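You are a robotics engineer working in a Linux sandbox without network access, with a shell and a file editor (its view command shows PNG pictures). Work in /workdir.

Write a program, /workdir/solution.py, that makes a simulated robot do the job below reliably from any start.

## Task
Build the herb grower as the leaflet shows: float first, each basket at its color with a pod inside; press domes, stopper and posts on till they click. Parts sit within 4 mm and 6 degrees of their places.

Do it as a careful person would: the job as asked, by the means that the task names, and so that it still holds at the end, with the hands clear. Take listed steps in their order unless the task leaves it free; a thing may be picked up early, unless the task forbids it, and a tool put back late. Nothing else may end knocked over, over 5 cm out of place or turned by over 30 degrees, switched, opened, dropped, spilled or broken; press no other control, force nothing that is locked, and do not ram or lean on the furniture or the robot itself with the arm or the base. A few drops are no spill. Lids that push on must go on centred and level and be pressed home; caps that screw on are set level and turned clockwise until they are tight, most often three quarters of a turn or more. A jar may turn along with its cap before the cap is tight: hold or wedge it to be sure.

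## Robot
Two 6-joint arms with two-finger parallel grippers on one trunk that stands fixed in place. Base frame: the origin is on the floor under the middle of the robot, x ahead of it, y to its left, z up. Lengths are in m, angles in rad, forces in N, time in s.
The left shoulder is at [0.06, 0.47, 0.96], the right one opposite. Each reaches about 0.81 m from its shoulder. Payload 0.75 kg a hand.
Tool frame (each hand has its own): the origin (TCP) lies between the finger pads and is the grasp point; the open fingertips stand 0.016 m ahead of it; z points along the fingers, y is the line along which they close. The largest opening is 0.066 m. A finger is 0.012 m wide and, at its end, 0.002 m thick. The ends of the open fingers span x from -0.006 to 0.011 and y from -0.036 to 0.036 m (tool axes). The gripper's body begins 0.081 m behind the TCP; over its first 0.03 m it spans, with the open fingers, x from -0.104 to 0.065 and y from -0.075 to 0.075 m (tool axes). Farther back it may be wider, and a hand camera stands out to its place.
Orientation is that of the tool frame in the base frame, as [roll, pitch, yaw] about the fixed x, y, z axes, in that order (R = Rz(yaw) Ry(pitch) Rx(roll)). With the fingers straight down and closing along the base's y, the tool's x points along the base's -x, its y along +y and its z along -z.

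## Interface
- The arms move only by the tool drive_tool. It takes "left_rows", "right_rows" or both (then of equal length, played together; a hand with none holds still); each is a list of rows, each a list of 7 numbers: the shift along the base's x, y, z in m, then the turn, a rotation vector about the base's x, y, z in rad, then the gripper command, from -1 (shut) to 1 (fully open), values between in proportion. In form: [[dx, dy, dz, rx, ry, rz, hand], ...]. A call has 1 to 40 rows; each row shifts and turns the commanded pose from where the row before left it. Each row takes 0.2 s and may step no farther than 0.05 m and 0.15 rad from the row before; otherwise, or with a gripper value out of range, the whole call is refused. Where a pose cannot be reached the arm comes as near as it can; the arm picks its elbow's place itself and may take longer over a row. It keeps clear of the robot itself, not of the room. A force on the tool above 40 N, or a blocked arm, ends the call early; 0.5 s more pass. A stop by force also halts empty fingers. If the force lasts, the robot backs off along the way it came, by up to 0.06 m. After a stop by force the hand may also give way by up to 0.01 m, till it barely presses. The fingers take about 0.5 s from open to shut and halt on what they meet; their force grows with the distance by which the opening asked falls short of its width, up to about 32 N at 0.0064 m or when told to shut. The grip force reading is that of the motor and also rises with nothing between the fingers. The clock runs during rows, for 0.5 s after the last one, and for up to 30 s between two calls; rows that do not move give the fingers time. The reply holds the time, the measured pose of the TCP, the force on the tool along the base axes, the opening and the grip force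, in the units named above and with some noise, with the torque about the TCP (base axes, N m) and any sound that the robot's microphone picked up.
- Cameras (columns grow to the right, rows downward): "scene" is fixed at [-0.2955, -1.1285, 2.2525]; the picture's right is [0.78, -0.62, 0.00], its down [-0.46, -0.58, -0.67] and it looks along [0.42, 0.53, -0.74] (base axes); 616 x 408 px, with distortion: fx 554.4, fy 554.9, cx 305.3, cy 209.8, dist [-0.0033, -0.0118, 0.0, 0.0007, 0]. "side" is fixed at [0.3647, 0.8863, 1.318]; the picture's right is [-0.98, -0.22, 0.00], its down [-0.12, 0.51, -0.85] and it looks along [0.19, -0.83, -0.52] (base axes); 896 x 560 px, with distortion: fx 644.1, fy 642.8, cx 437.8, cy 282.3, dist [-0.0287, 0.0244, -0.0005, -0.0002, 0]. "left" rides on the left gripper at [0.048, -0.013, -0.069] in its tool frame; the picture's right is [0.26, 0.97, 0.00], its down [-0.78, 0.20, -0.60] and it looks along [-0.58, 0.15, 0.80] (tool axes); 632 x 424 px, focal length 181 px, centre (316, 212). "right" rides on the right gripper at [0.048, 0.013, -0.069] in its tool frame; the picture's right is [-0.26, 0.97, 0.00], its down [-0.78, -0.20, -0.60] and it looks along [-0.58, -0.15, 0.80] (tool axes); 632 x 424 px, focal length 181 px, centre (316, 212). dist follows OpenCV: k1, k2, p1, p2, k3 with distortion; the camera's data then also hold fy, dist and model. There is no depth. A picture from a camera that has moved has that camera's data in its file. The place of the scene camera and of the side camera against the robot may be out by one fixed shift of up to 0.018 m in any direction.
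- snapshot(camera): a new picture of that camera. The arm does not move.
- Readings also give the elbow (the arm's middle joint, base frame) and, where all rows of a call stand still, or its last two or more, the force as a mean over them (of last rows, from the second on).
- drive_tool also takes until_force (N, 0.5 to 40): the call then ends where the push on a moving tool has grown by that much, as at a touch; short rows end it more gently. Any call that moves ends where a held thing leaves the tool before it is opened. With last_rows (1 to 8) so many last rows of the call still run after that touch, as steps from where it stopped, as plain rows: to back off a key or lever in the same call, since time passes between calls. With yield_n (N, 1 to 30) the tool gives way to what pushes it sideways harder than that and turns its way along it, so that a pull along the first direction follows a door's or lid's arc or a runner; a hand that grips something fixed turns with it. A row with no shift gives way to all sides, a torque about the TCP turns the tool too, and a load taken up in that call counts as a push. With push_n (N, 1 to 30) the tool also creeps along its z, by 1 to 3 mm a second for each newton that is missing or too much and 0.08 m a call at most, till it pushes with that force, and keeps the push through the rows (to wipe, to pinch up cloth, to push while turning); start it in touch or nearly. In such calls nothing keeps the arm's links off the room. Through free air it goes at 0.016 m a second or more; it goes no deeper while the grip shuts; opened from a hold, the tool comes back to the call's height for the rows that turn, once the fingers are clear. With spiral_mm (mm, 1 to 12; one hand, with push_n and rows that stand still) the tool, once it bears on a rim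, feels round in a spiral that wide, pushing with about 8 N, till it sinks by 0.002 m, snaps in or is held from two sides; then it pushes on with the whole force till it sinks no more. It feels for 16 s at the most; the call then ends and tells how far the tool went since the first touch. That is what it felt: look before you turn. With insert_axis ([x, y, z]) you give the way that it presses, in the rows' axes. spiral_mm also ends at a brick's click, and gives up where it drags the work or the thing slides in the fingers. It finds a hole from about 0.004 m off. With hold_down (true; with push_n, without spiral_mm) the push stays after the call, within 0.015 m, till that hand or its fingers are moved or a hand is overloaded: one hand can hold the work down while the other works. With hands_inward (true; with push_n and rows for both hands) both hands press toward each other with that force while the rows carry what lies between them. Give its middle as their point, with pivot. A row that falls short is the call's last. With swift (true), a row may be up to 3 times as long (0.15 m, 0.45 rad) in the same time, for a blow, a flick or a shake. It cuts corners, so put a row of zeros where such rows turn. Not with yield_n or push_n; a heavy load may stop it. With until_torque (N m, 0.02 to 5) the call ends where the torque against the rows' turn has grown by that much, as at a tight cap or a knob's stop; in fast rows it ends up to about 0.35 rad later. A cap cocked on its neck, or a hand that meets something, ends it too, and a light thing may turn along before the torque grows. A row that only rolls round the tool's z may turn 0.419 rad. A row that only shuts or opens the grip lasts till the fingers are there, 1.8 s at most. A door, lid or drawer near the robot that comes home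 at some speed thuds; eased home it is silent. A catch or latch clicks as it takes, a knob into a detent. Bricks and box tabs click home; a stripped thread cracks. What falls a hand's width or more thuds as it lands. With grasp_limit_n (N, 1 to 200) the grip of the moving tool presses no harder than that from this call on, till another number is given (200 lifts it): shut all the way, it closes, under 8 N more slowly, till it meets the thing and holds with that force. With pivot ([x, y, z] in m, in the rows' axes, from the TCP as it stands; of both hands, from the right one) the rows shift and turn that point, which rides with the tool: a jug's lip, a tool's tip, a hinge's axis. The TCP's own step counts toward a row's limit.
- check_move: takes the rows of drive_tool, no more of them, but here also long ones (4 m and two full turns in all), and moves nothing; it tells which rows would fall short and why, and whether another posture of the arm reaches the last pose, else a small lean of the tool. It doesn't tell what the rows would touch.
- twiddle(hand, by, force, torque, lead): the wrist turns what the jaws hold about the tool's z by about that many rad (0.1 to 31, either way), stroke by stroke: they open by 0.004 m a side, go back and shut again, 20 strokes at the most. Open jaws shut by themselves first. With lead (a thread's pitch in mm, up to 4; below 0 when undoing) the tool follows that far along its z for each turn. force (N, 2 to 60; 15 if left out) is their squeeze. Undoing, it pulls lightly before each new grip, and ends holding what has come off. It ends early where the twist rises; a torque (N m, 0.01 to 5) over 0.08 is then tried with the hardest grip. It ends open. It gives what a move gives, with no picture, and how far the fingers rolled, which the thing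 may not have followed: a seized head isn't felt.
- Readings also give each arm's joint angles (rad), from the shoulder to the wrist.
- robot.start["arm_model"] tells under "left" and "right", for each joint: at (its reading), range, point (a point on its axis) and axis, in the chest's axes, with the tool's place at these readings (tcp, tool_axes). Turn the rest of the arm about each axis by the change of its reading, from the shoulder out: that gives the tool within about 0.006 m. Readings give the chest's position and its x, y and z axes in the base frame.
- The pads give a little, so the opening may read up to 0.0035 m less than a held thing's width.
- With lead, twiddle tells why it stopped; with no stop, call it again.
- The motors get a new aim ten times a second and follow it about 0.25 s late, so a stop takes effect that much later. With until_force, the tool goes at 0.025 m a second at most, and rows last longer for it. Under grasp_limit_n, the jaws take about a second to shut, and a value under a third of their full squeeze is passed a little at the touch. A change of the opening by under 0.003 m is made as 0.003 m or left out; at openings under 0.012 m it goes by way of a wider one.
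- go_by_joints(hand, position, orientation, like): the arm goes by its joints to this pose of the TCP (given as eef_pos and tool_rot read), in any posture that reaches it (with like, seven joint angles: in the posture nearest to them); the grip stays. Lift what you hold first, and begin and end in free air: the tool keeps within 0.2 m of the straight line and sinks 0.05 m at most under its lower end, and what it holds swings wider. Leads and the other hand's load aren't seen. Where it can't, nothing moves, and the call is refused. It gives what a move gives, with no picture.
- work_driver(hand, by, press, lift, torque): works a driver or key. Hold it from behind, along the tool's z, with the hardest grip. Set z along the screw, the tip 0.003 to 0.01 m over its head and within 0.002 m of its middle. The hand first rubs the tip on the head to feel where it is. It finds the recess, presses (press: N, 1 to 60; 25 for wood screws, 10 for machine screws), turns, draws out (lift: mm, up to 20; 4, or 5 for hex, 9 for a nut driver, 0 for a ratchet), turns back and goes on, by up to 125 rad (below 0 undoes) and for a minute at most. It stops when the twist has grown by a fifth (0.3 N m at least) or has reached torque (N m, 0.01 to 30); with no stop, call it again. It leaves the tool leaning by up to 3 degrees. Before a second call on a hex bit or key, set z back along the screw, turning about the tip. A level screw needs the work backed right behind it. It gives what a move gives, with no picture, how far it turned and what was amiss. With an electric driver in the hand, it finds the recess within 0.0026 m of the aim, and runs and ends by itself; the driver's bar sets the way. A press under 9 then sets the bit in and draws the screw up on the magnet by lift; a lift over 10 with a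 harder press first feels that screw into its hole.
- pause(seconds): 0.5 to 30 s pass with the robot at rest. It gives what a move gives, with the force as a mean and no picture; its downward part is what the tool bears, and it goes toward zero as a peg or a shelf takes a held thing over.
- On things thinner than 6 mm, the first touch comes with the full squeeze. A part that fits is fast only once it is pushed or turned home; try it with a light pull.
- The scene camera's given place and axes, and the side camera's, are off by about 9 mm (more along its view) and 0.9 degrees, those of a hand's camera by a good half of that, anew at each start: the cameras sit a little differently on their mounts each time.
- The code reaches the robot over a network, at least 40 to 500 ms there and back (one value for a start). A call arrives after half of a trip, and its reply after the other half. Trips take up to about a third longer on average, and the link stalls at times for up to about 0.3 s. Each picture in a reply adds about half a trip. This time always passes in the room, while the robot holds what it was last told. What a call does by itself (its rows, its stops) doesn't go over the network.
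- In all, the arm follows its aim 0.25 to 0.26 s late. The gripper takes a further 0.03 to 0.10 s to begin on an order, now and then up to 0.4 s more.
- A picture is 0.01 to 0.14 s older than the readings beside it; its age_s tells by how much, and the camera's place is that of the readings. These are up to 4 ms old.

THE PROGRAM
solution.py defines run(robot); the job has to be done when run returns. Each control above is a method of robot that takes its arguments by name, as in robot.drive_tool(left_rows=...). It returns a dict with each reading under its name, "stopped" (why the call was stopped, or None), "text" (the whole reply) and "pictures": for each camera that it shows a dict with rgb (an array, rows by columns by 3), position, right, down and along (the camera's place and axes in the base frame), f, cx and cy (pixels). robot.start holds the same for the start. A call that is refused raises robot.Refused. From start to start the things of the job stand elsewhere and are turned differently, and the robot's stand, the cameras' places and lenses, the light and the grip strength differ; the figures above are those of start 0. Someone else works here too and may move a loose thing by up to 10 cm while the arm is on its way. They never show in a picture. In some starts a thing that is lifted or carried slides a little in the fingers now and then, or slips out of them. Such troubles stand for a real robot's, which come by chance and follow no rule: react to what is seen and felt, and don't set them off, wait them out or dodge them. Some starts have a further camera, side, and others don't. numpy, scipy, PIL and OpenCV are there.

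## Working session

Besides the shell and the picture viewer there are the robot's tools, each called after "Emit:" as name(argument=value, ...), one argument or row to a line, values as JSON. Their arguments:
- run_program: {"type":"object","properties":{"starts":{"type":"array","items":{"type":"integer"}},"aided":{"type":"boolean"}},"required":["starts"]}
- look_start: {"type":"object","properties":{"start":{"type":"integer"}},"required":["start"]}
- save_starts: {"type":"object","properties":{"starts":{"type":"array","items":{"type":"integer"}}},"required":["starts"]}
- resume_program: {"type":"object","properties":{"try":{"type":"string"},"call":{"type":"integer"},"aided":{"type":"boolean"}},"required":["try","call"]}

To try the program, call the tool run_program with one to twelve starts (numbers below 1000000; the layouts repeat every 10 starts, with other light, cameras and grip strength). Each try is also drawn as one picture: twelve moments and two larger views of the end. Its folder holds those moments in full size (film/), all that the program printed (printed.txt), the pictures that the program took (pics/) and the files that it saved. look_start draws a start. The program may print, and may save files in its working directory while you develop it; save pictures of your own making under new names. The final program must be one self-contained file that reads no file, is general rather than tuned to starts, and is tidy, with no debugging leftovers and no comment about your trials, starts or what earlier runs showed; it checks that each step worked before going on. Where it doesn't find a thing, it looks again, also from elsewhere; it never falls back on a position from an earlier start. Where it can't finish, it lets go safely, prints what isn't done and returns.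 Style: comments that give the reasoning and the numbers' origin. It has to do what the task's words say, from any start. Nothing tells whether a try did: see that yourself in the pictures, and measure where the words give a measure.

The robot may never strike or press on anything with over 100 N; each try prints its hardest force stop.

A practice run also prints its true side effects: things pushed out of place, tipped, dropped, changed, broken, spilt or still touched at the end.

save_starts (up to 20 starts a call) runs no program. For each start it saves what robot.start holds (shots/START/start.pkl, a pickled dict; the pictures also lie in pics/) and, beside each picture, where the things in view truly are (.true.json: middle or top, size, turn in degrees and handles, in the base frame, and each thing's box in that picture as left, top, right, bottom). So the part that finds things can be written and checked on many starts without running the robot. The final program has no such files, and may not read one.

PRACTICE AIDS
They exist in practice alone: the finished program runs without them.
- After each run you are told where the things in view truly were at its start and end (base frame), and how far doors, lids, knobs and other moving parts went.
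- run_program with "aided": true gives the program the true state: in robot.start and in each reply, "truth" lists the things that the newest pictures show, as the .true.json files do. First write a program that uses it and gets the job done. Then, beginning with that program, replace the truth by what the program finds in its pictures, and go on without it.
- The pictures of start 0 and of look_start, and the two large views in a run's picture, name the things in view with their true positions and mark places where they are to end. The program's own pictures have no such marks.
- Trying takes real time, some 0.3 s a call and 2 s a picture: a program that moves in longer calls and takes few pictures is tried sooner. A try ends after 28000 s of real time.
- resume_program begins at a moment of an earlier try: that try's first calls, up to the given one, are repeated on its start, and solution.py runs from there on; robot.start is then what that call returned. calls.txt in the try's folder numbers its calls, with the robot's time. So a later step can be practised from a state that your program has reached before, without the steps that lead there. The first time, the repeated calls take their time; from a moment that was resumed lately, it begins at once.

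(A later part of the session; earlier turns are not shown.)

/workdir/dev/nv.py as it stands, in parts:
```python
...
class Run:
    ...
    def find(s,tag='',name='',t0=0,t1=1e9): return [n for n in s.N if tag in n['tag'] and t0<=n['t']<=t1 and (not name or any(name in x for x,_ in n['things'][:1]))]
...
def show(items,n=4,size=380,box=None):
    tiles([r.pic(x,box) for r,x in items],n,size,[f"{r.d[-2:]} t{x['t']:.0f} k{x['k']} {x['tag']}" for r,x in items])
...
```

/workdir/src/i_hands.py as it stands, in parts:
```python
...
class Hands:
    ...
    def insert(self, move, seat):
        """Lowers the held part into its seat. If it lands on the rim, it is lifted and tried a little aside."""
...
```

```bash
cd /workdir; cat src/g_plan.py src/c_shape.py
```

```text
# ---------------------------------------------------------------- planning

LIFT = 0.055                # a straight lift that frees any part from its rack, cup or socket
CARRY = 0.8                 # the cost of one more pick and place; a tilt of 40 degrees costs 1
SEAT_COUNTS = 2.5           # a tilt weighs more at the seat, where a millimetre matters


def strain(arm, T):
    """How awkward tool poses are for the arm, the lift from them included; infinite out of reach."""
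    near = norm(T[..., :3, 3] - HAND * T[..., :3, 2] - arm.shoulder) < norm(UPPER_ARM) + FOREARM
    slack = np.zeros(near.shape)
    slack[near] = np.minimum(arm.slack(arm.ik(T[near])), arm.slack(arm.ik(shifted(T[near], LIFT * UP))))
    tilt = np.arccos(np.clip(-T[..., 2, 2], -1, 1))
    return np.where(slack > 0, (tilt / (40 * DEG)) ** 2 + 4 * np.maximum(0.15 - slack, 0), np.inf)


def tool_poses(shape, poses, grasps):
    """The tool's pose for each pose of a thing, each grasp, and each turn that leaves the thing the same."""
    turns = pose(R=turn(2, HEADINGS if shape.round else [0.0]))
    return np.asarray(poses)[:, None, None] @ (turns @ np.array([grasp.pose for grasp in grasps])[:, None])


class Move:
    """A pick or a placing: the arm, its grasp, the tool's pose, and the cost of the whole route."""

    def __init__(self, arm, grasp, tool, cost, last):
        self.arm, self.grasp, self.tool, self.cost, self.last = arm, grasp, tool, cost, last


class Planner:
    """Neither arm reaches everything, and a grasp that suits a lying part does not suit its seat. So a
    part may be set down on the way and taken anew, also by the other arm."""

    def __init__(self, room, arms):
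        self.room, self.arms = room, arms

    @property
    def trays(self):
        return [thing for thing in self.room.things if thing.shape in (SMALL_TRAY, LARGE_TRAY)]

    def on_table(self, points, margin):
        """The table is sure to be under the trays and between them."""
        sides = ConvexHull(np.vstack([carry(tray.pose, tray.shape.skin)[:, :2] for tray in self.trays])).equations
        return (points[..., :2] @ sides[:, :2].T + sides[:, 2]).max(-1) < -margin

    def rests(self, thing):
        """Free, level places for a thing, standing and, unless it stands already, lying."""
        shape, room = thing.shape, self.room
        spots = grid((0.25, -0.6), (0.75, 0.6), room.table, 0.016).reshape(-1, 3)
        spots = spots[self.on_table(spots, 0.005)]
        ways = [] if shape is POST else [(0, 0, 1)]             # a post would topple off its pin
        if lean_of(thing.pose) > 30 * DEG or shape is POST:
            ways += [(lean, yaw, 9) for lean, _ in shape.rests[1:2] if lean < 2 for yaw in HEADINGS[::3]]
        if not shape.round:
            ways = [(0, yaw, 9) for yaw in HEADINGS[::2]]
        poses = []
        for lean, yaw, every in ways:
            skin = carry(shape.resting(0 * UP, lean, yaw), shape.skin[::len(shape.skin) // 40 + 1])
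            foot = spots[::every, None] + (skin + 8 * MM * unit(skin * [1, 1, 0])) * [1, 1, 0]
            on_tray = np.any([tray.distance(foot + 4 * MM * UP) < 0 for tray in self.trays], axis=0)
            level = spots[::every] + 8 * MM * UP * on_tray[:, :1]
            raised = level[:, None] + np.maximum(skin, [-1, -1, 12 * MM])
            free = (on_tray.all(1) | ~on_tray.any(1)) & (room.distance(raised, [thing]).min(1) > 10 * MM)
            poses += [shape.resting(spot, lean, yaw) for spot in level[free]]
        return poses

    def crowding(self, arm, T, opening, thing):
        """How near the open hand comes to other things at tool poses and on its way down to them.
        The fingertips are meant to end close above the support, so they need room only higher up."""
        heights, wanted = np.array([2, 6, 20, LIFT / MM]) * MM, np.array([1, 8, 12, 12]) * MM
        clearance = self.room.clearance(arm, arm.ik(shifted(T[:, None], heights[:, None] * UP)), opening, [thing])
        return np.where(clearance.min(1) > -2.5 * MM, 1.5 * np.maximum(1 - clearance / wanted, 0).max(1), np.inf)

    def next_move(self, thing, goal):
        """The first move of the cheapest route to the goal, or with no goal to any rest: the pick, or
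        if the thing is in a hand, the placing."""
        holder = next((arm for arm in self.arms if arm.held is thing), None)
        grasps = thing.shape.grasps + ([Grasp(inverse(holder.hold), 0, holder.took.grasp.opening)] if holder else [])
        poses = [thing.pose, thing.pose if goal is None else goal] + self.rests(thing)
        tools = tool_poses(thing.shape, poses, grasps)
        # Costs by place, arm, grasp and turn.
        costs = np.stack([strain(arm, tools) for arm in self.arms], 1) + np.array([grasp.cost for grasp in grasps])[:, None]
        costs[1] *= np.inf if goal is None else SEAT_COUNTS
        costs[0] += 0.4 * np.array([not thing.seen_by(arm) for arm in self.arms])[:, None, None]
        costs[np.isnan(costs)] = np.inf
        checked = np.zeros(costs.shape[:3], bool)
        if holder:
            own = self.arms.index(holder), -1
            placing = costs[(slice(None), *own)].copy()
            costs[0], costs[:, :, -1], checked[0] = np.inf, np.inf, True
            costs[(slice(None), *own)], costs[(0, *own)] = placing, 0
        # Telling what the hand would touch is slow, so it is done only along the best route so far.
        while True:
            route, total = cheapest(costs.min(-1) + 0.15 * ~checked, goal is None)
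            if not route:
                raise Trouble(f"no arm can take the {thing.name} to its place")
            todo = [step for step in route if not checked[step]]
            if not todo:
                n, a, k = step = route[1 if holder else 0]
                return Move(self.arms[a], grasps[k], tools[n, k, costs[step].argmin()], total, route[1][0] == 1)
            for n, a, k in todo:
                some = np.isfinite(costs[n, a, k])
                costs[n, a, k, some] += self.crowding(self.arms[a], tools[n, k, some], grasps[k].opening, thing)
                checked[n, a, k] = True

    def improvise(self, thing):
        """A pick for a round thing that no usual grasp gets at, by a random search that narrows down on
        the best. The fingers may stand askew to its axis, since they square it as they close."""
        arm = min(self.arms, key=lambda arm: norm(arm.shoulder - thing.middle))
        outward = np.arctan2(*(thing.middle - arm.shoulder)[1::-1]) / DEG
        # A height on the axis, where that lies in the tool frame, heading, tilt, roll, and the opening.
        low = np.array([5, -1, -6, 9, outward - 60, 0, -100, 20])
        high = np.array([thing.shape.height / MM - 4, 6, 6, 16, outward + 60, 65, 100, 66])
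        chance = np.random.default_rng(0)
        x = chance.uniform(low, high, (20000, 8))
        for narrowing in 0.08 * 0.85 ** np.arange(14):
            x[:, 7] = np.round(x[:, 7] / 3) * 3
            R = tool_axes(x[:, 4] * DEG, x[:, 5] * DEG) @ turn(2, x[:, 6] * DEG)
            T = pose(carry(thing.pose, x[:, :1] * MM * UP) - (R @ x[:, 1:4, None])[..., 0] * MM, R)
            skew, awkward = np.abs(R[:, :, 1] @ thing.pose[:3, 2]), strain(arm, T)
            room = np.full(len(x), -np.inf)
            for opening in np.unique(x[:, 7]):
                some = np.isfinite(awkward) & (skew < 0.45) & (x[:, 7] == opening)
                if some.any():
                    room[some] = np.min([self.room.clearance(arm, arm.ik(shifted(T[some], height * UP)), opening * MM)
                                         for height in (0.5 * MM, 20 * MM)], axis=0) / MM
            best = np.argsort(awkward + 3 * skew + 0.3 * x[:, 3] - np.minimum(room, 5))[:60]
            T, room, opening = T[best[0]], room[best[0]], x[best[0], 7] * MM
            x = np.vstack([x[best], np.repeat(x[best], 25, 0) + chance.normal(size=(1500, 8)) * (high - low) * narrowing])
            x = np.clip(x, low, high)
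        say('improvise', thing.name, x[0].round(0), round(room, 1))  #dev
        if room < -2:
            raise Trouble(f"no hand can get at the {thing.name}")
        return Move(arm, Grasp(inverse(thing.pose) @ T, None, opening), T, 10, False)

    def pick(self, thing, goal):
        try:
            return self.next_move(thing, goal)
        except Trouble:
            if not thing.shape.round:
                raise
            return self.improvise(thing)

    def pushing(self, thing):
        """The handiest way to press on a thing."""
        pushes = thing.shape.pushes
        tools = tool_poses(thing.shape, [thing.pose], pushes)[0]
        costs = np.array([strain(arm, tools) + 1.5 * norm(arm.tcp - thing.middle) for arm in self.arms])
        for arm, own in zip(self.arms, costs):
            some = np.isfinite(own)
            if some.any():
                own[some] += (self.crowding(arm, tools[some], pushes[0].opening, thing)
                              + 0.03 * np.abs(arm.ik(tools[some]) - arm.q).max(-1))
        a, k, n = np.unravel_index(costs.argmin(), costs.shape)
        if np.isinf(costs[a, k, n]):
            raise Trouble(f"no hand can press on the {thing.name}")
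        return Move(self.arms[a], pushes[k], tools[k, n], costs[a, k, n], True)

    def better_place(self, trough, loads):
        """Where to drag the trough so that the long parts, which stay in one hand, reach it with little
        tilt (the small ones lie between these). Loads are such parts, each with its seat's pose in the
        trough's frame. None if the trough stands well."""
        steps = np.array([(x, y, 0, 0, 0, yaw) for yaw in np.arange(-60, 61, 15) * DEG
                          for x, y, _ in grid((-0.16, -0.16), (0.161, 0.161), 0, 0.02).reshape(-1, 3)])
        effort = 15 * norm(steps[:, :3]) + 1.5 * np.abs(steps[:, 5])
        steps, effort = steps[np.argsort(effort)], np.sort(effort)
        # It needs room all along its way; overhanging the trays' line by 5 cm it still stands safely.
        foot = trough.shape.skin[trough.shape.skin[:, 2] < 5 * MM][::2]
        keep = self.on_table(carry(nudged(trough.pose, steps), foot[::4]), -0.05).all(1)
        for share in (1, 0.75, 0.5, 0.25):
            way = carry(nudged(trough.pose, share * steps[keep]), foot)
            keep[keep] = self.room.distance(way, self.room.work, table=False).min(1) > 0.012 * share
        keep[0] = True
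        places, worst = nudged(trough.pose, steps[keep]), 0
        for thing, seat in loads:
            grasps = [grasp for grasp in thing.shape.grasps if grasp.pose[2, 2] < -0.45]
            tools = tool_poses(thing.shape, [thing.pose, *places @ seat], grasps)
            costs = [strain(arm, tools).min(-1) + [grasp.cost for grasp in grasps] for arm in self.arms]
            worst = np.maximum(worst, np.min([(cost[0] + SEAT_COUNTS * cost[1:]).min(-1) for cost in costs], axis=0))
        best = np.argmin(worst + effort[keep])
        say('pull? worst', worst[0], worst[best], steps[keep][best] * [1000, 1000, 0, 0, 0, 1 / DEG])  #dev
        return places[best] if worst[0] > 3 and best > 0 else None

    def wall_pinch(self, trough, goal):
        """Where to take the trough to drag it to a goal. Pulled at r and moving by v it turns by
        (r x v) / k^2, where k is about 85 mm, the mean reach of its foot; that should be the turn wanted."""
        tools = tool_poses(TROUGH, [trough.pose, goal], TROUGH.grasps)[:, :, 0]
        step, k = gap(trough.pose, goal), 0.085
        astray = np.cross(tools[0, :, :3, 3] - trough.middle, step[:3])[:, 2] - k ** 2 * step[5]
        costs = np.array([strain(arm, tools).sum(0) for arm in self.arms]) + 30 * np.abs(astray) / np.hypot(norm(step[:3]), k * step[5])
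        for arm, own in zip(self.arms, costs):
            own[np.abs(np.diff(arm.ik(tools), axis=0)).max((0, 2)) > 2] = np.inf        # the wrist would have to unwind
            some = np.isfinite(own)
            if some.any():
                own[some] += self.crowding(arm, tools[0, some], TROUGH.grasps[0].opening, trough)
        a, g = np.unravel_index(costs.argmin(), costs.shape)
        if np.isinf(costs[a, g]):
            raise Trouble("no hand reaches the trough")
        say('pinch', self.arms[a].name, costs[a, g], astray[g] / k ** 2 / DEG, TROUGH.grasps[g].pose[:3, 3] * 1000)  #dev
        return Move(self.arms[a], TROUGH.grasps[g], tools[0, g], costs[a, g], False)


def cheapest(costs, anywhere):
    """The cheapest route from place 0 to place 1 (or anywhere else) with up to five picks, as the
    (place, arm, grasp) of each pick and placing, and its cost."""
    flat = costs.reshape(len(costs), -1)
    left = np.where((np.arange(len(flat)) == 1) | anywhere, 0, np.inf)
    for _ in range(5):
        left[0] = np.inf
        after = flat + left[:, None]
        before = flat + after.min(0) + CARRY
        left = np.minimum(left, before.min(1))
    route, n = [], 0
    while np.isfinite(left[0]) and left[n] > 0:
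        hold = before[n].argmin()
        route += [(m, *np.unravel_index(hold, costs.shape[1:])) for m in (n, after[:, hold].argmin())]
        n = route[-1][0]
    return route, left[0]


# ---------------------------------------------------------------- shapes (given in mm)

def rounded(length, width, corner, x=0, y=0):
    """Outline of a rectangle with round corners."""
    angle = (np.linspace(0, 90, 7) + 90 * np.arange(4)[:, None]) * DEG
    middles = np.array([[1, 1], [-1, 1], [-1, -1], [1, -1]]) * (np.array([length, width]) / 2 - corner) + [x, y]
    return (middles[:, None] + corner * np.stack([np.cos(angle), np.sin(angle)], -1)).reshape(-1, 2)


def circle(diameter, x=0, y=0):
    return rounded(diameter, diameter, diameter / 2, x, y)


def ring(outer, inner, foot, top):
    """Profile of a tube, from its diameters and heights."""
    return [(inner / 2, foot), (outer / 2, foot), (outer / 2, top), (inner / 2, top)]


def along_outline(outline, count=None):
    """Evenly spaced points on a closed outline, and its direction at each."""
    closed = np.vstack([outline, outline[:1]]).astype(float)
    length = np.r_[0, np.cumsum(norm(np.diff(closed, axis=0)) + 1e-9)]
    count = count or int(length[-1] / np.clip(length[-1] / 36, 2, 8))
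    marks = (np.arange(count) + 0.5) * length[-1] / count
    side = np.searchsorted(length, marks) - 1
    return np.transpose([np.interp(marks, length, c) for c in closed.T]), unit(np.diff(closed, axis=0))[side]


def lines_at(outline, height):
    """An outline as sharp edges: rows of a point (m) and the edge's direction there."""
    points, directions = along_outline(outline)
    return np.c_[points * MM, np.full(len(points), height * MM), directions, np.zeros(len(points))]


class Section:
    """Signed distances (m, below 0 inside) to a plane figure: an outline with holes."""

    def __init__(self, outlines):
        corners = np.vstack(outlines)
        self.cell = 0.25 if np.ptp(corners, axis=0).min() < 60 else 0.5
        self.low = corners.min(0) - 20
        self.size = ((corners.max(0) + 20 - self.low) / self.cell).astype(int)
        inside = np.zeros(self.size[::-1], np.uint8)
        cv2.fillPoly(inside, [np.int32(np.round((o - self.low) / self.cell)) for o in outlines], 1)
        self.table = self.cell * (cv2.distanceTransform(1 - inside, cv2.DIST_L2, 5) + 0.5 * inside
                                  - cv2.distanceTransform(inside, cv2.DIST_L2, 5))

    def __call__(self, u, v):
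        u, v = (u / MM - self.low[0]) / self.cell + 0.5, (v / MM - self.low[1]) / self.cell + 0.5
        i, j = np.clip(u, 0, self.size[0] - 1), np.clip(v, 0, self.size[1] - 1)
        beyond = np.hypot(u - i, v - j)
        return MM * (self.table[j.astype(int), i.astype(int)] + 0.7 * self.cell * beyond)


class Turned:
    """A profile of (radius, height), listed outward and up, turned about an upright axis."""

    def __init__(self, profile, x=0, y=0):
        profile = np.array(profile, float)
        self.axis = np.array([x, y, 0]) * MM
        self.section = Section([np.where(profile[:, :1] == 0, profile - [15, 0], profile)])
        sides = unit(np.roll(profile, -1, 0) - profile)
        sharp = ((sides * np.roll(sides, 1, 0)).sum(1) < 0.85) & (profile[:, 0] > 0)
        self.lines = np.vstack([lines_at(circle(2 * r, x, y), z) for r, z in profile[sharp]])
        points, directions = along_outline(profile, 60)
        self.walls = np.c_[points * MM, directions][(directions[:, 1] > 0.2) & (points[:, 0] > 0)]
        self.box = np.array([[-1, -1, 0], [1, 1, 0]]) * profile[:, 0].max() + [x, y, 0]
        self.box[:, 2] = profile[:, 1].min(), profile[:, 1].max()

    def distance(self, p):
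        return self.section(np.hypot(p[..., 0] - self.axis[0], p[..., 1] - self.axis[1]), p[..., 2])

    def limbs(self, eye):
        """Where sight lines from the eye graze the round wall."""
        r, z, outward, upward = self.walls.T
        x, y, height = eye - self.axis
        cosine = (r + outward / upward * (height - z)) / max(np.hypot(x, y), 1e-6)
        rows = []
        for side in (1, -1):
            angle = np.arctan2(y, x) + side * np.arccos(np.clip(cosine, -1, 1))
            c, s = np.cos(angle), np.sin(angle)
            points = np.c_[r * c, r * s, z] + self.axis
            rows.append(np.c_[points, unit(np.cross(np.c_[upward * c, upward * s, -outward], points - eye))])
        return np.vstack(rows)[np.tile(np.abs(cosine) < 1, 2)]


class Slab:
    """An outline with holes, raised between two heights."""

    def __init__(self, foot, top, *outlines):
        self.foot, self.top, self.section = foot * MM, top * MM, Section(outlines)
        self.lines = np.vstack([lines_at(outline, top) for outline in outlines] + [lines_at(outlines[0], foot)])
        self.box = np.array([[*outlines[0].min(0), foot], [*outlines[0].max(0), top]])

    def distance(self, p):
        flat, high = self.section(p[..., 0], p[..., 1]), np.maximum(p[..., 2] - self.top, self.foot - p[..., 2])
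        return np.hypot(np.maximum(flat, 0), np.maximum(high, 0)) + np.minimum(np.maximum(flat, high), 0)

    def limbs(self, eye):
        return np.zeros((0, 6))


# A fingertip, from its outline in pictures (mm): its middle in the tool frame, and half its width.
TIP, TIP_REACH = np.array([2.4, 0, 16]), 3.4


class Grasp:
    """The tool's pose in a thing's frame, the thing's width there, how far the fingers open beforehand,
    and how much the planner shuns it."""

    def __init__(self, T, width, opening, cost=0.0):
        self.pose, self.width, self.opening, self.cost = T, width, opening, cost


def pinch(point, heading, tilt, depth, width, play=11, cost=0.0):
    """A grasp whose fingertips go by a depth beyond a point of the thing."""
    R = tool_axes(heading * DEG, tilt * DEG)
    return Grasp(pose((point - R @ (TIP - depth * UP)) * MM, R), width * MM, (width + play) * MM, cost)


def round_grasps(low, width, *girths):
    """Grasps at all angles to a round thing's axis. From its top end the corners of the fingertips
    come down to the height low; at the edge of the reach they may also stop short.
    From its side or foot they take it at one of the girths, each a height and a diameter."""
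    grasps = []
    for tilt, short in [(tilt, 0) for tilt in range(-60, 61, 10)] + [(35, 0), (45, 0), (45, 6), (50, 6), (55, 6)]:
        across, along = abs(np.sin(tilt * DEG)), np.cos(tilt * DEG)
        height = low + (6 * along + TIP_REACH) * across
        grasps.append(pinch([0, 0, height], 0, tilt, 6 * across - short, width, cost=short / 8))
    return grasps + [pinch([0, 0, height], 0, side * tilt, 5, diameter, cost=0.2)
                     for height, diameter in girths for tilt in range(75, 151, 15) for side in (1, -1)]


def pushes_on(height, width=0):
    """Ways to press on a round thing at a height: the lower corner of the fingertips bears on its axis,
    or, with the fingers shut on a pin of that width, on the shoulder beside the pin."""
    return [Grasp(pose((height * UP - R @ (TIP + [np.clip(tilt / 3, -TIP_REACH, TIP_REACH), 0, 0])) * MM, R), width * MM, 3 * width * MM)
            for tilt in range(-40, 41, 5) for R in [tool_axes(0, tilt * DEG)]]


class Shape:
    """A part's solids and the lines printed on it. Its origin is the middle of its foot. rests lists
    the ways it may be found: by how many degrees it leans, and how high its support usually is."""

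    def __init__(self, *solids, marks=(), hidden=(), clear=False, weight=0.1, rests=((0, 0),), grasps=(), pushes=(), squeeze=32):
        self.solids, self.clear, self.weight = solids + tuple(hidden), clear, weight
        self.grasps, self.pushes, self.squeeze = list(grasps), list(pushes), squeeze
        self.shown, self.rests = solids, [(lean * DEG, height * MM) for lean, height in rests]
        self.round = len(solids) == 1 and isinstance(solids[0], Turned)
        self.lines = np.vstack([solid.lines for solid in solids] + list(marks))
        corners = np.vstack([solid.box for solid in self.solids]) * MM
        self.box = np.array([corners.min(0), corners.max(0)])
        self.middle, self.height = self.box.mean(0), self.box[1, 2]
        self.radius = norm(self.box[1] - self.middle)
        # Points all over it, some 8 mm apart, to tell what it would touch.
        points = np.vstack([self.lines[:, :3]] + [solid.limbs(np.array([*eye, 0]))[:, :3]
                                                   for solid in solids for eye in ((1, 0), (0, 1))])
        self.skin = points[np.unique(np.round(points / (8 * MM)), axis=0, return_index=True)[1]]

    def distance(self, points):
        return np.min([solid.distance(points) for solid in self.solids], axis=0)

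    def edges(self, eye):
        return np.vstack([self.lines] + [solid.limbs(eye) for solid in self.shown])

    def resting(self, spot, lean=0.0, yaw=0.0):
        """Its pose with its middle over a spot of a level surface, leaning toward the yaw."""
        R = turn(2, yaw) @ turn(1, lean)
        lowest = (self.lines[:, :3] @ turn(1, lean)[2]).min() if lean else 0
        return pose(spot - R @ self.middle * [1, 1, 0] - lowest * UP, R)


class Thing:
    def __init__(self, name, shape, paints=(), T=None):
        self.name, self.shape, self.paints, self.pose = name, shape, paints, T
        self.views = []         # close pictures of it where it is now
        self.clicked, self.presses = False, 0

    def seen_by(self, arm):
        """The two arms disagree by a few millimetres, so each measures for itself what it handles."""
        return len(self.views) > 1 and self.views[0].arm is arm

    def at(self, T):
        return Thing(self.name, self.shape, self.paints, T)

    @property
    def middle(self):
        return place(self.pose, self.shape.middle)

    def distance(self, points, beyond=0.02):
        """Signed distances of points from the thing; for those farther off, just a bound."""
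        local = (points - self.pose[:3, 3]) @ self.pose[:3, :3]
        distance = np.maximum(self.shape.box[0] - local, local - self.shape.box[1]).max(-1)
        near = distance < beyond
        if near.any():
            distance[near] = self.shape.distance(local[near])
        return distance
```

```bash
cd /workdir; cat dev/nv.py dev/tr.py; awk '$1>1780 && $1<2200' runs/010_start49/out.txt | cut -c1-170 | head -120
```

```text
# note viewer / replay: N=Run('008_start39'); N.view(k) = View of picture k; N.show([note numbers])
import sys,os,pickle,time
sys.path.insert(0,'/workdir/dev'); sys.path.insert(0,'/workdir')
import util; from util import sheet
from core import load,FakeRobot
exec(load('a_head','b_arm','c_shape','c_parts','c_view','d_calib','e_fit','e_find','f_room','g_plan','h_eyes','i_hands'))
np.set_printoptions(precision=1,suppress=True,linewidth=200)
def say(*a): print(*[round(float(x),2) if isinstance(x,(float,np.floating)) else x for x in a])
def note(*a): pass
SHP={'trough':TROUGH,'deck':DECK,'lamp bar':LAMP,'float':FLOAT,'stopper':STOPPER,'pod':POD,'dome':DOME,'post':POST,'small tray':SMALL_TRAY,'large tray':LARGE_TRAY,'leaflet':LEAFLET}
PT={'trough':['white'],'deck':['bamboo'],'lamp bar':['white'],'float':['cork','orange'],'stopper':['blue'],'pod':['peat'],'dome':['clear'],'post':[],'small tray':['grey','clear'],'large tray':['grey','clear','bamboo'],'leaflet':['white']}
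TN={'stoneware trough':'trough','level float':'float','planting deck':'deck','peat pod':'pod','humidity dome':'dome'}
def mk(n,T): return Thing(n,SHP.get(n,BASKET),PT.get(n,[n.split()[0]]),T)
def draw(v,things,others=(),k=3,box=None):
    im=cv2.resize(v.rgb,None,fx=k,fy=k,interpolation=cv2.INTER_CUBIC); im=(255*(im/255.)**.8).astype(np.uint8)
    cs,_=cv2.findContours(cv2.resize(v.clear,None,fx=k,fy=k,interpolation=0),cv2.RETR_LIST,1); cv2.drawContours(im,cs,-1,(255,0,255),1)
    for t in things:
        p,n=v.edges(t,[*things,*others])
        if len(p)==0: continue
        uv=v.project(p)[0]; off,sure,sc=v.steps_near(p,n,1)
        for a,o,s in zip(uv,off,sure): cv2.circle(im,tuple(np.int32((a+.5)*k*8-4)),10,(0,255,0) if abs(o)<1 and s>.5 else (255,255,0) if s>.5 else (0,200,255),-1,cv2.LINE_AA,3)
    if box is not None:
        t=things[0] if box is True or isinstance(box,(int,float)) else box; m=8 if box is True or not isinstance(box,(int,float)) else box
        uv=v.project(carry(t.pose,t.shape.skin))[0]; lo=np.clip(uv.min(0)-m,0,[600,400]).astype(int)*k; hi=np.clip(uv.max(0)+m,20,[632,424]).astype(int)*k; im=im[lo[1]:hi[1],lo[0]:hi[0]]
    return im
def tiles(ims,n,size=320,labels=None,name='/workdir/v/a.png'):
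    sheet([cv2.resize(i,None,fx=size/max(i.shape[:2]),fy=size/max(i.shape[:2]),interpolation=cv2.INTER_AREA) if i.size else np.zeros((9,9,3),np.uint8) for i in ims],n,labels=labels,name=name)
class Run:
    def __init__(s,d):
        s.d=d if '/' in d else '/workdir/runs/'+d; s.L=util.calls(s.d); s.P=util.pics(s.d,load=False); s.R=FakeRobot(s.L[0][2]); s.arms={h:Arm(s.R,h) for h in('left','right')}; s.N=[]; s.V={}
        if os.path.exists(s.d+'/notes.pkl'):
            f=open(s.d+'/notes.pkl','rb')
            while True:
                try: s.N.append(pickle.load(f))
                except Exception: break
        for h,a in s.arms.items(): a.camera_shifts=[]
        for n in s.N:
            c=[k for k in range(max(0,n['pic']-25),min(n['pic']+1,len(s.P)))]
            n['k']=min(c,key=lambda k:np.abs(np.delete(s.P[k]['read'][s.P[k]['cam']+'_joint angles'],2)-n['read']).max()-1e-4*k); a=s.arms[s.P[n['k']]['cam']]; a.errors=n['errors']; a.white=n['white']
    def view(s,k):
        if k not in s.V:
            p=dict(s.P[k]); p['rgb']=cv2.imread(p['file'])[...,::-1].copy(); a=s.arms[p['cam']]; a.take_reading(p['read']); s.R.snapshot=lambda camera:{'pictures':{camera:p},'text':''}
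            s.V[k]=v=a.look(); v.k=k; v.t=p['read']['time_s']
        return s.V[k]
    def find(s,tag='',name='',t0=0,t1=1e9): return [n for n in s.N if tag in n['tag'] and t0<=n['t']<=t1 and (not name or any(name in x for x,_ in n['things'][:1]))]
    def scene(s,n):
        v=s.view(n['k']); T=[mk(*x) for x in n['things']]; O=[mk(*x) for x in n['room'] if not any(x[0]==y[0] and norm(x[1][:3,3]-y[1][:3,3])<.004 for y in n['things'])]; return v,T,O
    def pic(s,n,box=None):
        v,T,O=s.scene(n); return draw(v,T,O,box=box)
    def truth(s,k,name):
        return [t for t in s.P[k]['truth'] or [] if name.split()[0] in t['name']]
def show(items,n=4,size=380,box=None):
    tiles([r.pic(x,box) for r,x in items],n,size,[f"{r.d[-2:]} t{x['t']:.0f} k{x['k']} {x['tag']}" for r,x in items])
def tname(n): return {'trough':'stoneware trough','float':'level float','deck':'planting deck','pod':'peat pod','dome':'humidity dome'}.get(n,n.replace(' basket',' seed basket'))
def nearest_truth(L,t):
    c=[x for x in L or [] if x['name']==tname(t.name)]
    return min(c,key=lambda x:norm(t.middle-x['centre'])) if c else None
def tcentre(t): return t.middle-(.003+.001)*t.pose[:3,2]*(t.shape is DECK)-.001*t.pose[:3,2]*(t.shape in(TROUGH,LAMP))*0
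def gauge(r,arm):
    """rigid map from my frame to the true one, from all close looks of this arm"""
    A=[];B=[]
    for n in r.N:
        if n['tag'] in('inspect','hover','set down','stock') and (r.P[n['k']]['cam']==arm or n['tag']=='stock'):
            for x in (n['things'] if n['tag']!='stock' else n['room']):
                t=mk(*x); tr=nearest_truth(r.P[n['k']]['truth'] if n['tag']!='stock' else r.L[0][2]['truth'],t)
                if tr and tr['tilt']<3 and norm(t.middle-tr['centre'])<.02 and (n['tag']!='stock' or (t.middle[1]>-.05)==(arm=='left')): A.append(tcentre(t)); B.append(tr['centre'])
    A,B=np.array(A),np.array(B); m=A.mean(0); J=np.concatenate([np.tile(np.eye(3),(len(A),1,1)),np.cross(np.eye(3)[None],(A-m)[:,None]).transpose(0,2,1)],2).reshape(-1,6)
    x=np.linalg.solve(J.T@J+np.diag([0,0,0,.05,.05,.003]),J.T@(B-A).ravel()); return nudged(pose(m),x)@pose(-m),np.std((B-A).ravel()-J@x)
def recal(r):
    import pickle; E=pickle.load(open('/workdir/dev/cal.pkl','rb'))[r.d.split('/')[-1]]
    for a,e in zip(r.arms.values(),E): a.errors=e
    r.V={}
# trace: out.txt lines interleaved with the truth of a thing relative to a base. tr.py RUN t0 t1 thing base [grep]
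import sys,re; sys.path.insert(0,'/workdir'); import util, numpy as np
def trace(run,t0,t1,name,base,pat='',near=None):
    d='/workdir/runs/'+run; L=util.calls(d); t=0; T={}
    for nm,kw,rep in L:
        t=rep.get('time_s',t)
        if rep.get('truth'): T[round(t)]=rep['truth']
    for l in open(d+'/out.txt'):
        m=re.match(r'(\d+) ',l)
        if not m or not t0<=int(m[1])<=t1 or not re.search(pat,l): continue
        tr=T.get(int(m[1]),[]); B=[x for x in tr if base in x['name']]; A=[x for x in tr if name in x['name']]; s=''
        if A and B:
            a,b=min(((a,b) for a in A for b in B),key=lambda p:np.linalg.norm(np.subtract(p[0]['centre'],p[1]['centre'])+(1 if near is None else 0)*0)) if near is None else (min(A,key=lambda a:np.linalg.norm(np.subtract(a['centre'][:2],near))),B[0])
            y=np.radians(b['yaw']); v=np.subtract(a['centre'],b['centre'])*1000; c,sn=np.cos(y),np.sin(y)
            s=f"TRUE {c*v[0]+sn*v[1]:.1f} {-sn*v[0]+c*v[1]:.1f} {v[2]:.0f} yaw {(a['yaw']-b['yaw']+180)%360-180:.0f} tilt {a['tilt']} z{[round(z*1000) for z in a['foot_top_z']]}" if name in('deck','lamp') else f"TRUE {v.round()} tilt {a['tilt']} at {np.round(np.array(a['centre'])*1000)}"
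        print(l.strip()[:125],' ',s)
if __name__=='__main__':
    a=sys.argv; trace(a[1],int(a[2]),int(a[3]),a[4],a[5],a[6] if len(a)>6 else '',eval(a[7]) if len(a)>7 else None)
1781 lower -3.0 -2.23 [-0.1  0.9 -2.2 -3.4  2.2 -0.8] [4.8, -6.3, 7.6]
1782 lower -6.0 -3.54 [-1.  -0.4 -3.5 -3.5 -2.6  3.9] [3.0, -3.9, 7.8]
1783 press 4.5 [-0.6  0.2 -2.   0.9  0.7 -0.2] [0.9, -1.0, 11.1] 13.5
1784 press 9.0 [-1.3 -0.2 -3.7  6.  -1.7 -0.4] [1.4, 0.5, 17.5] 13.5
1786 press 13.5 [-1.7 -0.1 -7.8  5.   3.4 -6.6] [3.2, -4.7, 21.7] 13.5
1787    ! 881 heard: snap
1787 press 18.0 [  0.1   3.5 -22.3  23.2  10.6   1.5] [3.2, -4.9, 19.9] 13.5
1788 short -25.81
1794 ===== post
1803 locate post 0.85 0.3 lean 0.25 [627.1 270.8 833.5] [-0.4  0.4  2.8]
1803   [220] inspect
1803   [220] inspect
1803 pick post left 1.02
1814 confirm post 0.8 0.3 [ 0.2 -0.3 -0.1] [0. 0. 0.]
1814   [221] hover
1817 down [ 0.3  0.5  0.4 -1.  -4.9  3.6] tilt 10.0
1819 shut post 13.5 14.8 33.0 [ 0.5  0.3  0.7 -1.  -4.9  3.8]
1821 in hand post 0 0.79 0.3 first 0.79 0.3 [ 0.2  0.2 -0.2] [0.2 0.3 0.1] w 13.5
1821   [222] held
1821 place post left True 0.94
1835 in hand post 0 0.78 0.3 first 0.78 0.3 [ 0.6  0.3 -0. ] [-0.2 -0.1 -0. ] w 13.5
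1835   [223] held
1835 confirm deck 0.94 0.2 [ 0.  -0.2 -0.3] [-0.   0.   0.1]
1835 confirm trough 0.88 0.2 [-0.1  0.2  0. ] [-0.   0.  -0.6]
1835   [223] line up
1839 above (0, 0) [-0.1 -0.3 24.6 -0.9 -1.7  4.6] tilt 9.79
1841 lower 12.0 11.61 [ 0.2 -0.8 11.6 -1.8 -1.8  0.3] [8.5, -3.8, 5.3]
1842 lower 4.5 7.84 [ 0.5 -1.5  7.8 -4.8 -4.8  2.1] [4.2, 0.0, 7.6]
1843 lower -3.0 5.15 [  1.7  -2.4   5.1  -8.5 -13.9  -1.6] [11.5, -4.7, 12.9]
1845 press 4.5 [-0.1 -0.3 -0.2  0.5 -1.4 -0.1] [-2.8, -1.1, 12.5] 13.6
1846 press 9.0 [-0.6 -0.  -1.5 14.3 -3.8 -6.4] [-10.5, 2.4, 15.9] 13.6
1848    ! 909 heard: snap
1848 press 13.5 [-1.4  2.1 -9.  29.5  9.2 -7.9] [6.0, -2.6, 20.6] 13.5
1849 short -4.03
1854 ===== lamp bar
1862 locate lamp bar 0.86 0.57 lean 0.57 [577.4 330.4 766.7] [ 0.3 -0.3  3. ]
1862   [225] inspect
1862   [225] inspect
1862 pick lamp bar left 1.22
1872 confirm deck 0.89 0.2 [-0.1 -0.2  1.5] [ 0.   0.  -0.1]
1872 confirm post 0.65 0.3 [ 0.5 -2.1  1.9] [-1.4 -0.3 -0.3]
1872   [227] measure
1872   [227] measure
1872 pick lamp bar left 1.4
1883 confirm deck 0.95 0.2 [0.6 0.2 0.2] [0.  0.  0.2]
1883 confirm post 0.78 0.3 [ 2.6 -1.   0.9] [ 0.6 -2.6 -0. ]
1883   [229] measure
1883   [229] measure
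1883 pick lamp bar left 1.54
1887 confirm lamp bar 0.91 0.2 [-2.7  0.3 -0.4] [ 0.   0.  -0.1]
1887   [230] hover
1892 down [ 1.3  0.9  1.8  1.3 -4.7  0.6] tilt 10.0
1892 down [-3.4  1.3 -1.7  0.6  8.5 -4.5] tilt 10.0
1894 down [-2.1  1.1 -0.5  2.2  7.6  0.2] tilt 10.0
1895 down [ 0.2  0.3  0.9 -0.4 -0.   1. ] tilt 10.0
1896 shut lamp bar 39.3 40.0 32.6 [-0.4  0.4 -0.1 -0.2  1.   0.9]
1898 in hand lamp bar 0 0.9 0.37 first 0.9 0.37 [-0.2 -0.2 -0.3] [-0.1 -0.3  0.1] w 39.3
1898   [231] held
1898 place lamp bar left True 1.43
1904 in hand lamp bar 0 0.88 0.32 first 0.88 0.32 [-0.2 -0.1 -0.3] [-0.2  0.2 -0. ] w 39.3
1904   [232] held
1904 confirm deck 0.89 0.2 [-0.7  0.7 -0.2] [ 0.   0.  -0.1]
1904   [232] line up
1906 above (0, 0) [-0.4 -0.2 21.6  4.9 -0.4 -4.8] tilt 9.96
1907 lower 10.5 15.39 [-0.3 -0.1 15.1 -3.  -6.1  0.9] [17.2, -15.1, 4.5]
1907 short 15.39
1910 in hand lamp bar 0 0.88 0.35 first 0.88 0.35 [0.2 0.2 0.4] [0.3 0.2 0.1] w 39.3
1910   [233] held
1910 confirm deck 0.87 0.2 [-0.3 -0.3  0.3] [ 0.   0.  -0.2]
1910   [233] line up
1914 above (0, 0) [-0.5  0.4 21.2  0.2  4.7  1.5] tilt 10.11
1916 lower 10.5 14.23 [-0.2 -0.8 14.1 -5.2 -4.4 -2.3] [19.0, -14.7, 4.0]
1916 short 14.23
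1919 in hand lamp bar 0 0.87 0.38 first 0.87 0.38 [-0.1 -0.   0. ] [-0.1 -0.   0. ] w 39.3
1919   [234] held
1919 confirm deck 0.93 0.2 [ 0.2 -0.1 -0.1] [-0.  -0.   0.1]
1919   [234] line up
1924 above (1.5, 0) [-0.7  0.4 21.6  1.7  3.   1.6] tilt 10.1
1926 lower 10.5 14.43 [ 0.6 -0.1 14.4 -3.3 -2.7  2.5] [17.8, -17.3, 4.0]
1926 short 14.43
1929 in hand lamp bar 0 0.88 0.3 first 0.88 0.3 [-0.1 -0.  -0.1] [-0.  0. -0.] w 39.3
1929   [235] held
1929 confirm deck 0.86 0.2 [-0.2  0.2  0.2] [-0.   0.  -0.1]
1929   [235] line up
1931 above (-1.5, 0) [ 0.2 -0.3 22.4  1.6 -0.9 -3.3] tilt 10.12
1932 lower 10.5 13.89 [-0.4 -2.2 13.1 -8.6 -1.8 -4. ] [18.8, -16.4, 2.4]
1934 lower 3.75 8.0 [-0.5 -2.   7.2 -8.5 -1.7 -0.5] [0.8, -0.5, 4.2]
1934 short 8.0
1937 in hand lamp bar 2 0.88 0.32 first 0.4 0.35 [0.  0.  0.1] [-0.1  3.1  0. ] w 39.3
1937   [236] held
1937 confirm deck 0.85 0.2 [-0.2 -0.4  0.1] [-0.  -0.   0.1]
1937   [236] line up
1942 above (0, 1.5) [-0.2 -0.4 21.9  1.4 -1.6 -3.1] tilt 13.2
1943 lower 10.5 13.27 [ 0.6 -1.5 13.2 -7.6 -6.7 -3.4] [16.6, -17.0, 2.8]
1944 lower 3.75 6.15 [ 0.5 -1.6  5.7 -8.5 -4.6 -0.8] [4.1, -4.3, 7.7]
1946 lower -3.0 6.57 [  1.9  -1.3   5.9 -13.7 -19.4   1.5] [8.9, -9.4, 14.1]
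1946 short 6.57
1950 in hand lamp bar 2 0.88 0.35 first 0.31 0.4 [0.1 0.1 0.2] [-0.2  3.6  0.1] w 39.3
1950   [237] held
1950 confirm deck 0.9 0.2 [-0.3  0.1 -0.1] [-0.   0.  -0.1]
1950   [237] line up
1955 above (0, -1.5) [ 0.  -0.1 22.2 -0.8 -0.6 -0.1] tilt 16.81
1956 lower 10.5 10.39 [ 0.2 -0.5 10.4 -0.3 -0.3 -4.5] [2.9, -3.1, 5.1]
1958 lower 3.75 6.68 [ 0.4 -0.6  6.7 -1.  -1.  -2.9] [0.7, 0.0, 5.2]
1959 lower -3.0 6.75 [  1.8  -1.6   5.9  -7.6 -15.5  -1.8] [9.5, -9.8, 13.4]
1959 short 6.75
1962 in hand lamp bar 2 0.85 0.22 first 0.34 0.26 [ 0.1 -0.   0.1] [ 0.1  3.8 -0. ] w 39.3
1962   [238] held
1962 confirm deck 0.91 0.2 [ 0.4 -0.1 -0.2] [ 0.  -0.   0.1]
1962   [238] line up
1969 above (0, 0) [ 0.1  0.2 23.4 -1.8 -1.9  2.4] tilt 20.64
1970 lower 10.5 14.99 [ 1.4 -0.3 14.2 -2.6 -9.8 -2.8] [8.3, -9.5, 12.2]
1970 short 14.99
1974 in hand lamp bar 0 0.63 0.22 first 0.63 0.22 [-2.1 -1.6 -2.6] [-0.3 -0.2  0.2] w 39.3
1974   [239] held
1974 confirm deck 0.93 0.2 [ 0.1  0.1 -0.1] [ 0.   0.  -0.1]
1974   [239] line up
1980 above (2.8, 0) [-1.   1.5 19.9  6.4  2.4  0.3] tilt 20.49
1982 lower 10.5 18.07 [  2.1  -0.2  17.2  -4.2 -11.6  -1.2] [6.5, -8.4, 11.3]
1982 short 18.07
```

```bash
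cd /workdir; python dev/tr.py 010_start49 1900 2300 lamp trough 'lower|short' | sed -e 's/\[[^]]*\] \[/[/' | cut -c1-150 | head -70; for s in 40 41 48 51 46; do echo == $s; python dev/tr.py 010_start$s $(grep '===== lamp' runs/010_start$s/out.txt | cut -d' ' -f1) 9999 lamp trough 'lower|short|seated' | sed -e 's/\[[^]]*\] \[/[/' | cut -c1-150; done
```

```text
1907 lower 10.5 15.39 [17.2, -15.1, 4.5]   TRUE 4.3 1.3 182 yaw -1 tilt 1 z[947, 963]
1907 short 15.39   TRUE 4.3 1.3 182 yaw -1 tilt 1 z[947, 963]
1916 lower 10.5 14.23 [19.0, -14.7, 4.0]   TRUE 2.9 1.4 182 yaw -1 tilt 1 z[947, 963]
1916 short 14.23   TRUE 2.9 1.4 182 yaw -1 tilt 1 z[947, 963]
1926 lower 10.5 14.43 [17.8, -17.3, 4.0]   TRUE 5.7 1.3 182 yaw -1 tilt 1 z[947, 963]
1926 short 14.43   TRUE 5.7 1.3 182 yaw -1 tilt 1 z[947, 963]
1932 lower 10.5 13.89 [18.8, -16.4, 2.4]   TRUE 0.7 0.7 181 yaw -1 tilt 1 z[945, 963]
1934 lower 3.75 8.0 [0.8, -0.5, 4.2]   TRUE 0.7 0.7 174 yaw -1 tilt 3 z[931, 963]
1934 short 8.0   TRUE 0.7 0.7 174 yaw -1 tilt 3 z[931, 963]
1943 lower 10.5 13.27 [16.6, -17.0, 2.8]   TRUE 2.9 1.4 181 yaw -1 tilt 1 z[945, 963]
1944 lower 3.75 6.15 [4.1, -4.3, 7.7]   TRUE 2.9 1.4 173 yaw -1 tilt 4 z[929, 964]
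1946 lower -3.0 6.57 [8.9, -9.4, 14.1]   TRUE 3.5 0.6 173 yaw -1 tilt 4 z[929, 964]
1946 short 6.57   TRUE 3.5 0.6 173 yaw -1 tilt 4 z[929, 964]
1956 lower 10.5 10.39 [2.9, -3.1, 5.1]   TRUE 2.8 -0.0 178 yaw -1 tilt 2 z[939, 963]
1958 lower 3.75 6.68 [0.7, 0.0, 5.2]   TRUE 2.8 -0.0 174 yaw -1 tilt 3 z[931, 963]
1959 lower -3.0 6.75 [9.5, -9.8, 13.4]   TRUE 3.5 -2.2 173 yaw -1 tilt 4 z[929, 964]
1959 short 6.75   TRUE 3.5 -2.2 173 yaw -1 tilt 4 z[929, 964]
1970 lower 10.5 14.99 [8.3, -9.5, 12.2]   TRUE 3.5 0.6 182 yaw -1 tilt 1 z[947, 963]
1970 short 14.99   TRUE 3.5 0.6 182 yaw -1 tilt 1 z[947, 963]
1982 lower 10.5 18.07 [6.5, -8.4, 11.3]   TRUE 6.4 2.0 182 yaw -1 tilt 2 z[946, 963]
1982 short 18.07   TRUE 6.4 2.0 182 yaw -1 tilt 2 z[946, 963]
1994 lower 10.5 16.31 [8.8, -10.3, 12.0]   TRUE -0.7 2.1 182 yaw -2 tilt 2 z[946, 963]
1994 short 16.31   TRUE -0.7 2.1 182 yaw -2 tilt 2 z[946, 963]
2004 lower 10.5 16.31 [15.6, -15.7, 4.3]   TRUE 3.6 4.9 182 yaw -1 tilt 2 z[946, 963]
2004 short 16.31   TRUE 3.6 4.9 182 yaw -1 tilt 2 z[946, 963]
2012 lower 10.5 18.61 [9.0, -9.8, 13.7]   TRUE 1.4 1.4 182 yaw -2 tilt 2 z[946, 963]
2012 short 18.61   TRUE 1.4 1.4 182 yaw -2 tilt 2 z[946, 963]
2023 lower 10.5 20.8 [8.0, -9.2, 13.9]   TRUE 2.2 2.1 182 yaw -2 tilt 2 z[946, 963]
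2023 short 20.8   TRUE 2.2 2.1 182 yaw -2 tilt 2 z[946, 963]
2032 lower 10.5 23.43 [6.3, -8.5, 14.3]   TRUE 0.1 7.1 181 yaw -3 tilt 3 z[945, 963]
2032 short 23.43   TRUE 0.1 7.1 181 yaw -3 tilt 3 z[945, 963]
2046 lower 3.0 8.14 [-9.2, 2.8, 8.8]   TRUE 224.2 83.1 -5 yaw -49 tilt 1 z[760, 776]
2083 lower 10.5 14.43 [18.6, -16.6, 4.3]   TRUE 3.6 2.1 182 yaw -1 tilt 0 z[947, 963]
2083 short 14.43   TRUE 3.6 2.1 182 yaw -1 tilt 0 z[947, 963]
2089 lower 10.5 14.0 [19.2, -16.2, 3.8]   TRUE 3.6 2.1 182 yaw -1 tilt 0 z[947, 963]
2090 lower 3.75 14.16 [8.9, -7.8, 15.5]   TRUE 3.5 0.6 182 yaw -1 tilt 1 z[947, 963]
2090 short 14.16   TRUE 3.5 0.6 182 yaw -1 tilt 1 z[947, 963]
2099 lower 10.5 14.62 [18.8, -15.5, 4.2]   TRUE 5.7 1.3 182 yaw -1 tilt 0 z[947, 963]
2099 short 14.62   TRUE 5.7 1.3 182 yaw -1 tilt 0 z[947, 963]
2109 lower 10.5 14.7 [6.6, -4.7, 9.2]   TRUE 2.1 0.7 182 yaw -1 tilt 0 z[947, 963]
2109 short 14.7   TRUE 2.1 0.7 182 yaw -1 tilt 0 z[947, 963]
2116 lower 10.5 14.59 [11.6, -10.7, 0.5]   TRUE 3.6 3.5 182 yaw -1 tilt 0 z[947, 963]
2116 short 14.59   TRUE 3.6 3.5 182 yaw -1 tilt 0 z[947, 963]
2125 lower 10.5 13.87 [18.4, -16.5, 4.1]   TRUE 2.8 -0.0 182 yaw -1 tilt 0 z[947, 963]
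2126 lower 3.75 14.13 [8.4, -8.6, 15.6]   TRUE 2.8 -1.5 182 yaw -1 tilt 1 z[947, 963]
2126 short 14.13   TRUE 2.8 -1.5 182 yaw -1 tilt 1 z[947, 963]
2136 lower 10.5 14.01 [18.1, -17.1, 3.5]   TRUE 3.6 2.1 182 yaw -1 tilt 0 z[947, 963]
2136 short 14.01   TRUE 3.6 2.1 182 yaw -1 tilt 0 z[947, 963]
2145 lower 10.5 14.17 [11.5, -10.4, 13.2]   TRUE 5.7 1.3 182 yaw -1 tilt 0 z[947, 963]
2145 short 14.17   TRUE 5.7 1.3 182 yaw -1 tilt 0 z[947, 963]
2152 lower 10.5 14.52 [18.1, -16.1, 3.8]   TRUE 0.0 1.4 182 yaw -1 tilt 0 z[947, 963]
2152 short 14.52   TRUE 0.0 1.4 182 yaw -1 tilt 0 z[947, 963]
2161 lower 10.5 14.62 [15.9, -14.4, 4.2]   TRUE 3.6 2.1 182 yaw -1 tilt 0 z[947, 963]
2161 short 14.62   TRUE 3.6 2.1 182 yaw -1 tilt 0 z[947, 963]
2169 lower 10.5 15.63 [16.8, -15.2, 5.8]   TRUE 2.1 0.7 182 yaw -1 tilt 0 z[947, 963]
2169 short 15.63   TRUE 2.1 0.7 182 yaw -1 tilt 0 z[947, 963]
2178 lower 10.5 15.39 [17.7, -16.0, 4.3]   TRUE 5.7 -0.1 182 yaw -1 tilt 0 z[947, 963]
2178 short 15.39   TRUE 5.7 -0.1 182 yaw -1 tilt 0 z[947, 963]
2189 lower 10.5 15.05 [17.9, -16.9, 3.2]   TRUE 1.5 2.8 182 yaw -1 tilt 0 z[947, 963]
2189 short 15.05   TRUE 1.5 2.8 182 yaw -1 tilt 0 z[947, 963]
2200 lower 3.0 3.2 [1.0, -0.2, 2.6]   TRUE 224.2 81.7 -1 yaw -49 tilt 1 z[763, 780]
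2201 lower -2.5 -0.3 [1.2, -1.7, 6.2]   TRUE 224.2 81.7 -5 yaw -49 tilt 1 z[760, 776]
2240 lower 10.5 14.56 [-2.7, 0.8, -4.6]   TRUE 3.6 2.1 182 yaw -1 tilt 1 z[947, 963]
2240 short 14.56   TRUE 3.6 2.1 182 yaw -1 tilt 1 z[947, 963]
2250 lower 10.5 14.38 [9.1, -6.5, -2.4]   TRUE 3.5 0.6 182 yaw -1 tilt 1 z[947, 963]
2250 short 14.38   TRUE 3.5 0.6 182 yaw -1 tilt 1 z[947, 963]
2259 lower 10.5 14.39 [17.3, -15.6, 2.5]   TRUE 4.2 -0.1 182 yaw -1 tilt 1 z[947, 963]
2259 short 14.39   TRUE 4.2 -0.1 182 yaw -1 tilt 1 z[947, 963]
2269 lower 10.5 14.26 [18.5, -15.1, 3.7]   TRUE 1.4 1.4 182 yaw -1 tilt 1 z[947, 963]
2269 short 14.26   TRUE 1.4 1.4 182 yaw -1 tilt 1 z[947, 963]
== 40
2132 lower 10.5 13.84 [19.9, -17.5, 4.5]   TRUE -2.2 -0.0 180 yaw 1 tilt 0 z[945, 961]
2133 lower 3.75 5.19 [15.8, -15.0, 0.9]   TRUE -2.7 1.3 172 yaw 1 tilt 0 z[937, 952]
2135 lower -3.0 -1.21 [10.1, -9.5, 9.6]   TRUE -1.8 0.9 165 yaw 1 tilt 0 z[930, 946]
2136 lower -6.0 -0.55 [12.3, -10.3, 13.3]   TRUE -0.9 0.4 165 yaw 1 tilt 1 z[930, 946]
2136 short -1.53   TRUE -0.9 0.4 165 yaw 1 tilt 1 z[930, 946]
2152 seated? lamp bar [-0.5 -0.2 -0.7] 1.05   TRUE -0.9 0.4 165 yaw 1 tilt 0 z[930, 946]
== 41
2293 lower 10.5 10.12 [20.4, -20.3, 1.9]   TRUE -0.9 0.4 174 yaw 0 tilt 1 z[938, 957]
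2295 lower 3.75 4.13 [19.8, -19.4, 1.6]   TRUE -0.9 0.4 169 yaw 1 tilt 1 z[933, 951]
2296 lower -3.0 1.05 [16.8, -16.8, 2.7]   TRUE 0.0 0.0 165 yaw 0 tilt 0 z[930, 946]
2296 short 1.38   TRUE 0.0 0.0 165 yaw 0 tilt 0 z[930, 946]
2311 seated? lamp bar [ 0.1 -0.6 -0.1] 0.92   TRUE 0.0 0.0 165 yaw 0 tilt 0 z[930, 946]
== 48
2225 lower 10.5 8.52 [3.7, -2.3, 4.5]   TRUE 0.9 -1.1 174 yaw 0 tilt 1 z[939, 955]
2227 lower 3.75 2.77 [2.4, -1.1, 3.7]   TRUE 0.9 -1.1 168 yaw 0 tilt 0 z[933, 949]
2228 lower -3.0 -0.46 [12.7, -7.3, 10.5]   TRUE 0.1 1.0 165 yaw 0 tilt 0 z[930, 946]
2228 short -0.6   TRUE 0.1 1.0 165 yaw 0 tilt 0 z[930, 946]
2246 seated? lamp bar [-0.6 -1.3 -0.7] 0.27   TRUE 0.1 1.0 165 yaw 0 tilt 0 z[930, 946]
== 51
2153 lower 10.5 10.42 [19.4, -19.9, 1.3]   TRUE -2.1 2.9 176 yaw 2 tilt 0 z[940, 958]
2154 lower 3.75 3.73 [19.4, -19.9, 1.5]   TRUE -2.1 2.9 170 yaw 2 tilt 0 z[934, 951]
2156 lower -3.0 -0.44 [-6.7, 9.2, 0.7]   TRUE -2.1 2.9 165 yaw 1 tilt 0 z[930, 946]
2156 short -0.89   TRUE -2.1 2.9 165 yaw 1 tilt 0 z[930, 946]
2174 seated? lamp bar [-1.   0.4 -0.9] 1.43   TRUE -1.1 3.0 165 yaw 1 tilt 1 z[930, 946]
== 46
2264 lower 10.5 17.32 [17.9, -12.4, 4.7]   TRUE 0.1 2.8 182 yaw 1 tilt 1 z[945, 964]
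2264 short 17.32   TRUE 0.1 2.8 182 yaw 1 tilt 1 z[945, 964]
2272 lower 10.5 10.93 [22.8, -13.9, 1.3]   TRUE 0.7 0.7 175 yaw 1 tilt 0 z[940, 957]
2274 lower 3.75 4.22 [22.9, -14.6, 1.0]   TRUE 0.7 0.7 169 yaw 1 tilt 0 z[933, 950]
2275 lower -3.0 1.45 [20.9, -12.9, 4.3]   TRUE 0.8 2.1 166 yaw 1 tilt 1 z[931, 947]
2275 short 1.89   TRUE 0.8 2.1 166 yaw 1 tilt 1 z[931, 947]
2289 seated? lamp bar [ 0.6 -2.1  0.5] 0.24   TRUE 0.8 2.1 165 yaw 1 tilt 0 z[930, 946]
```

```bash
cd /workdir; cat > /tmp/a.py <<'E'
import sys; sys.path.insert(0,'dev')
from nv import *
r=Run('010_start49')
ns=r.find('measure','',1860,1890)+r.find('line up','',1900,1912)
show([(r,n) for n in ns],3,520)
E
python /tmp/a.py
```

```text
(no output)
```

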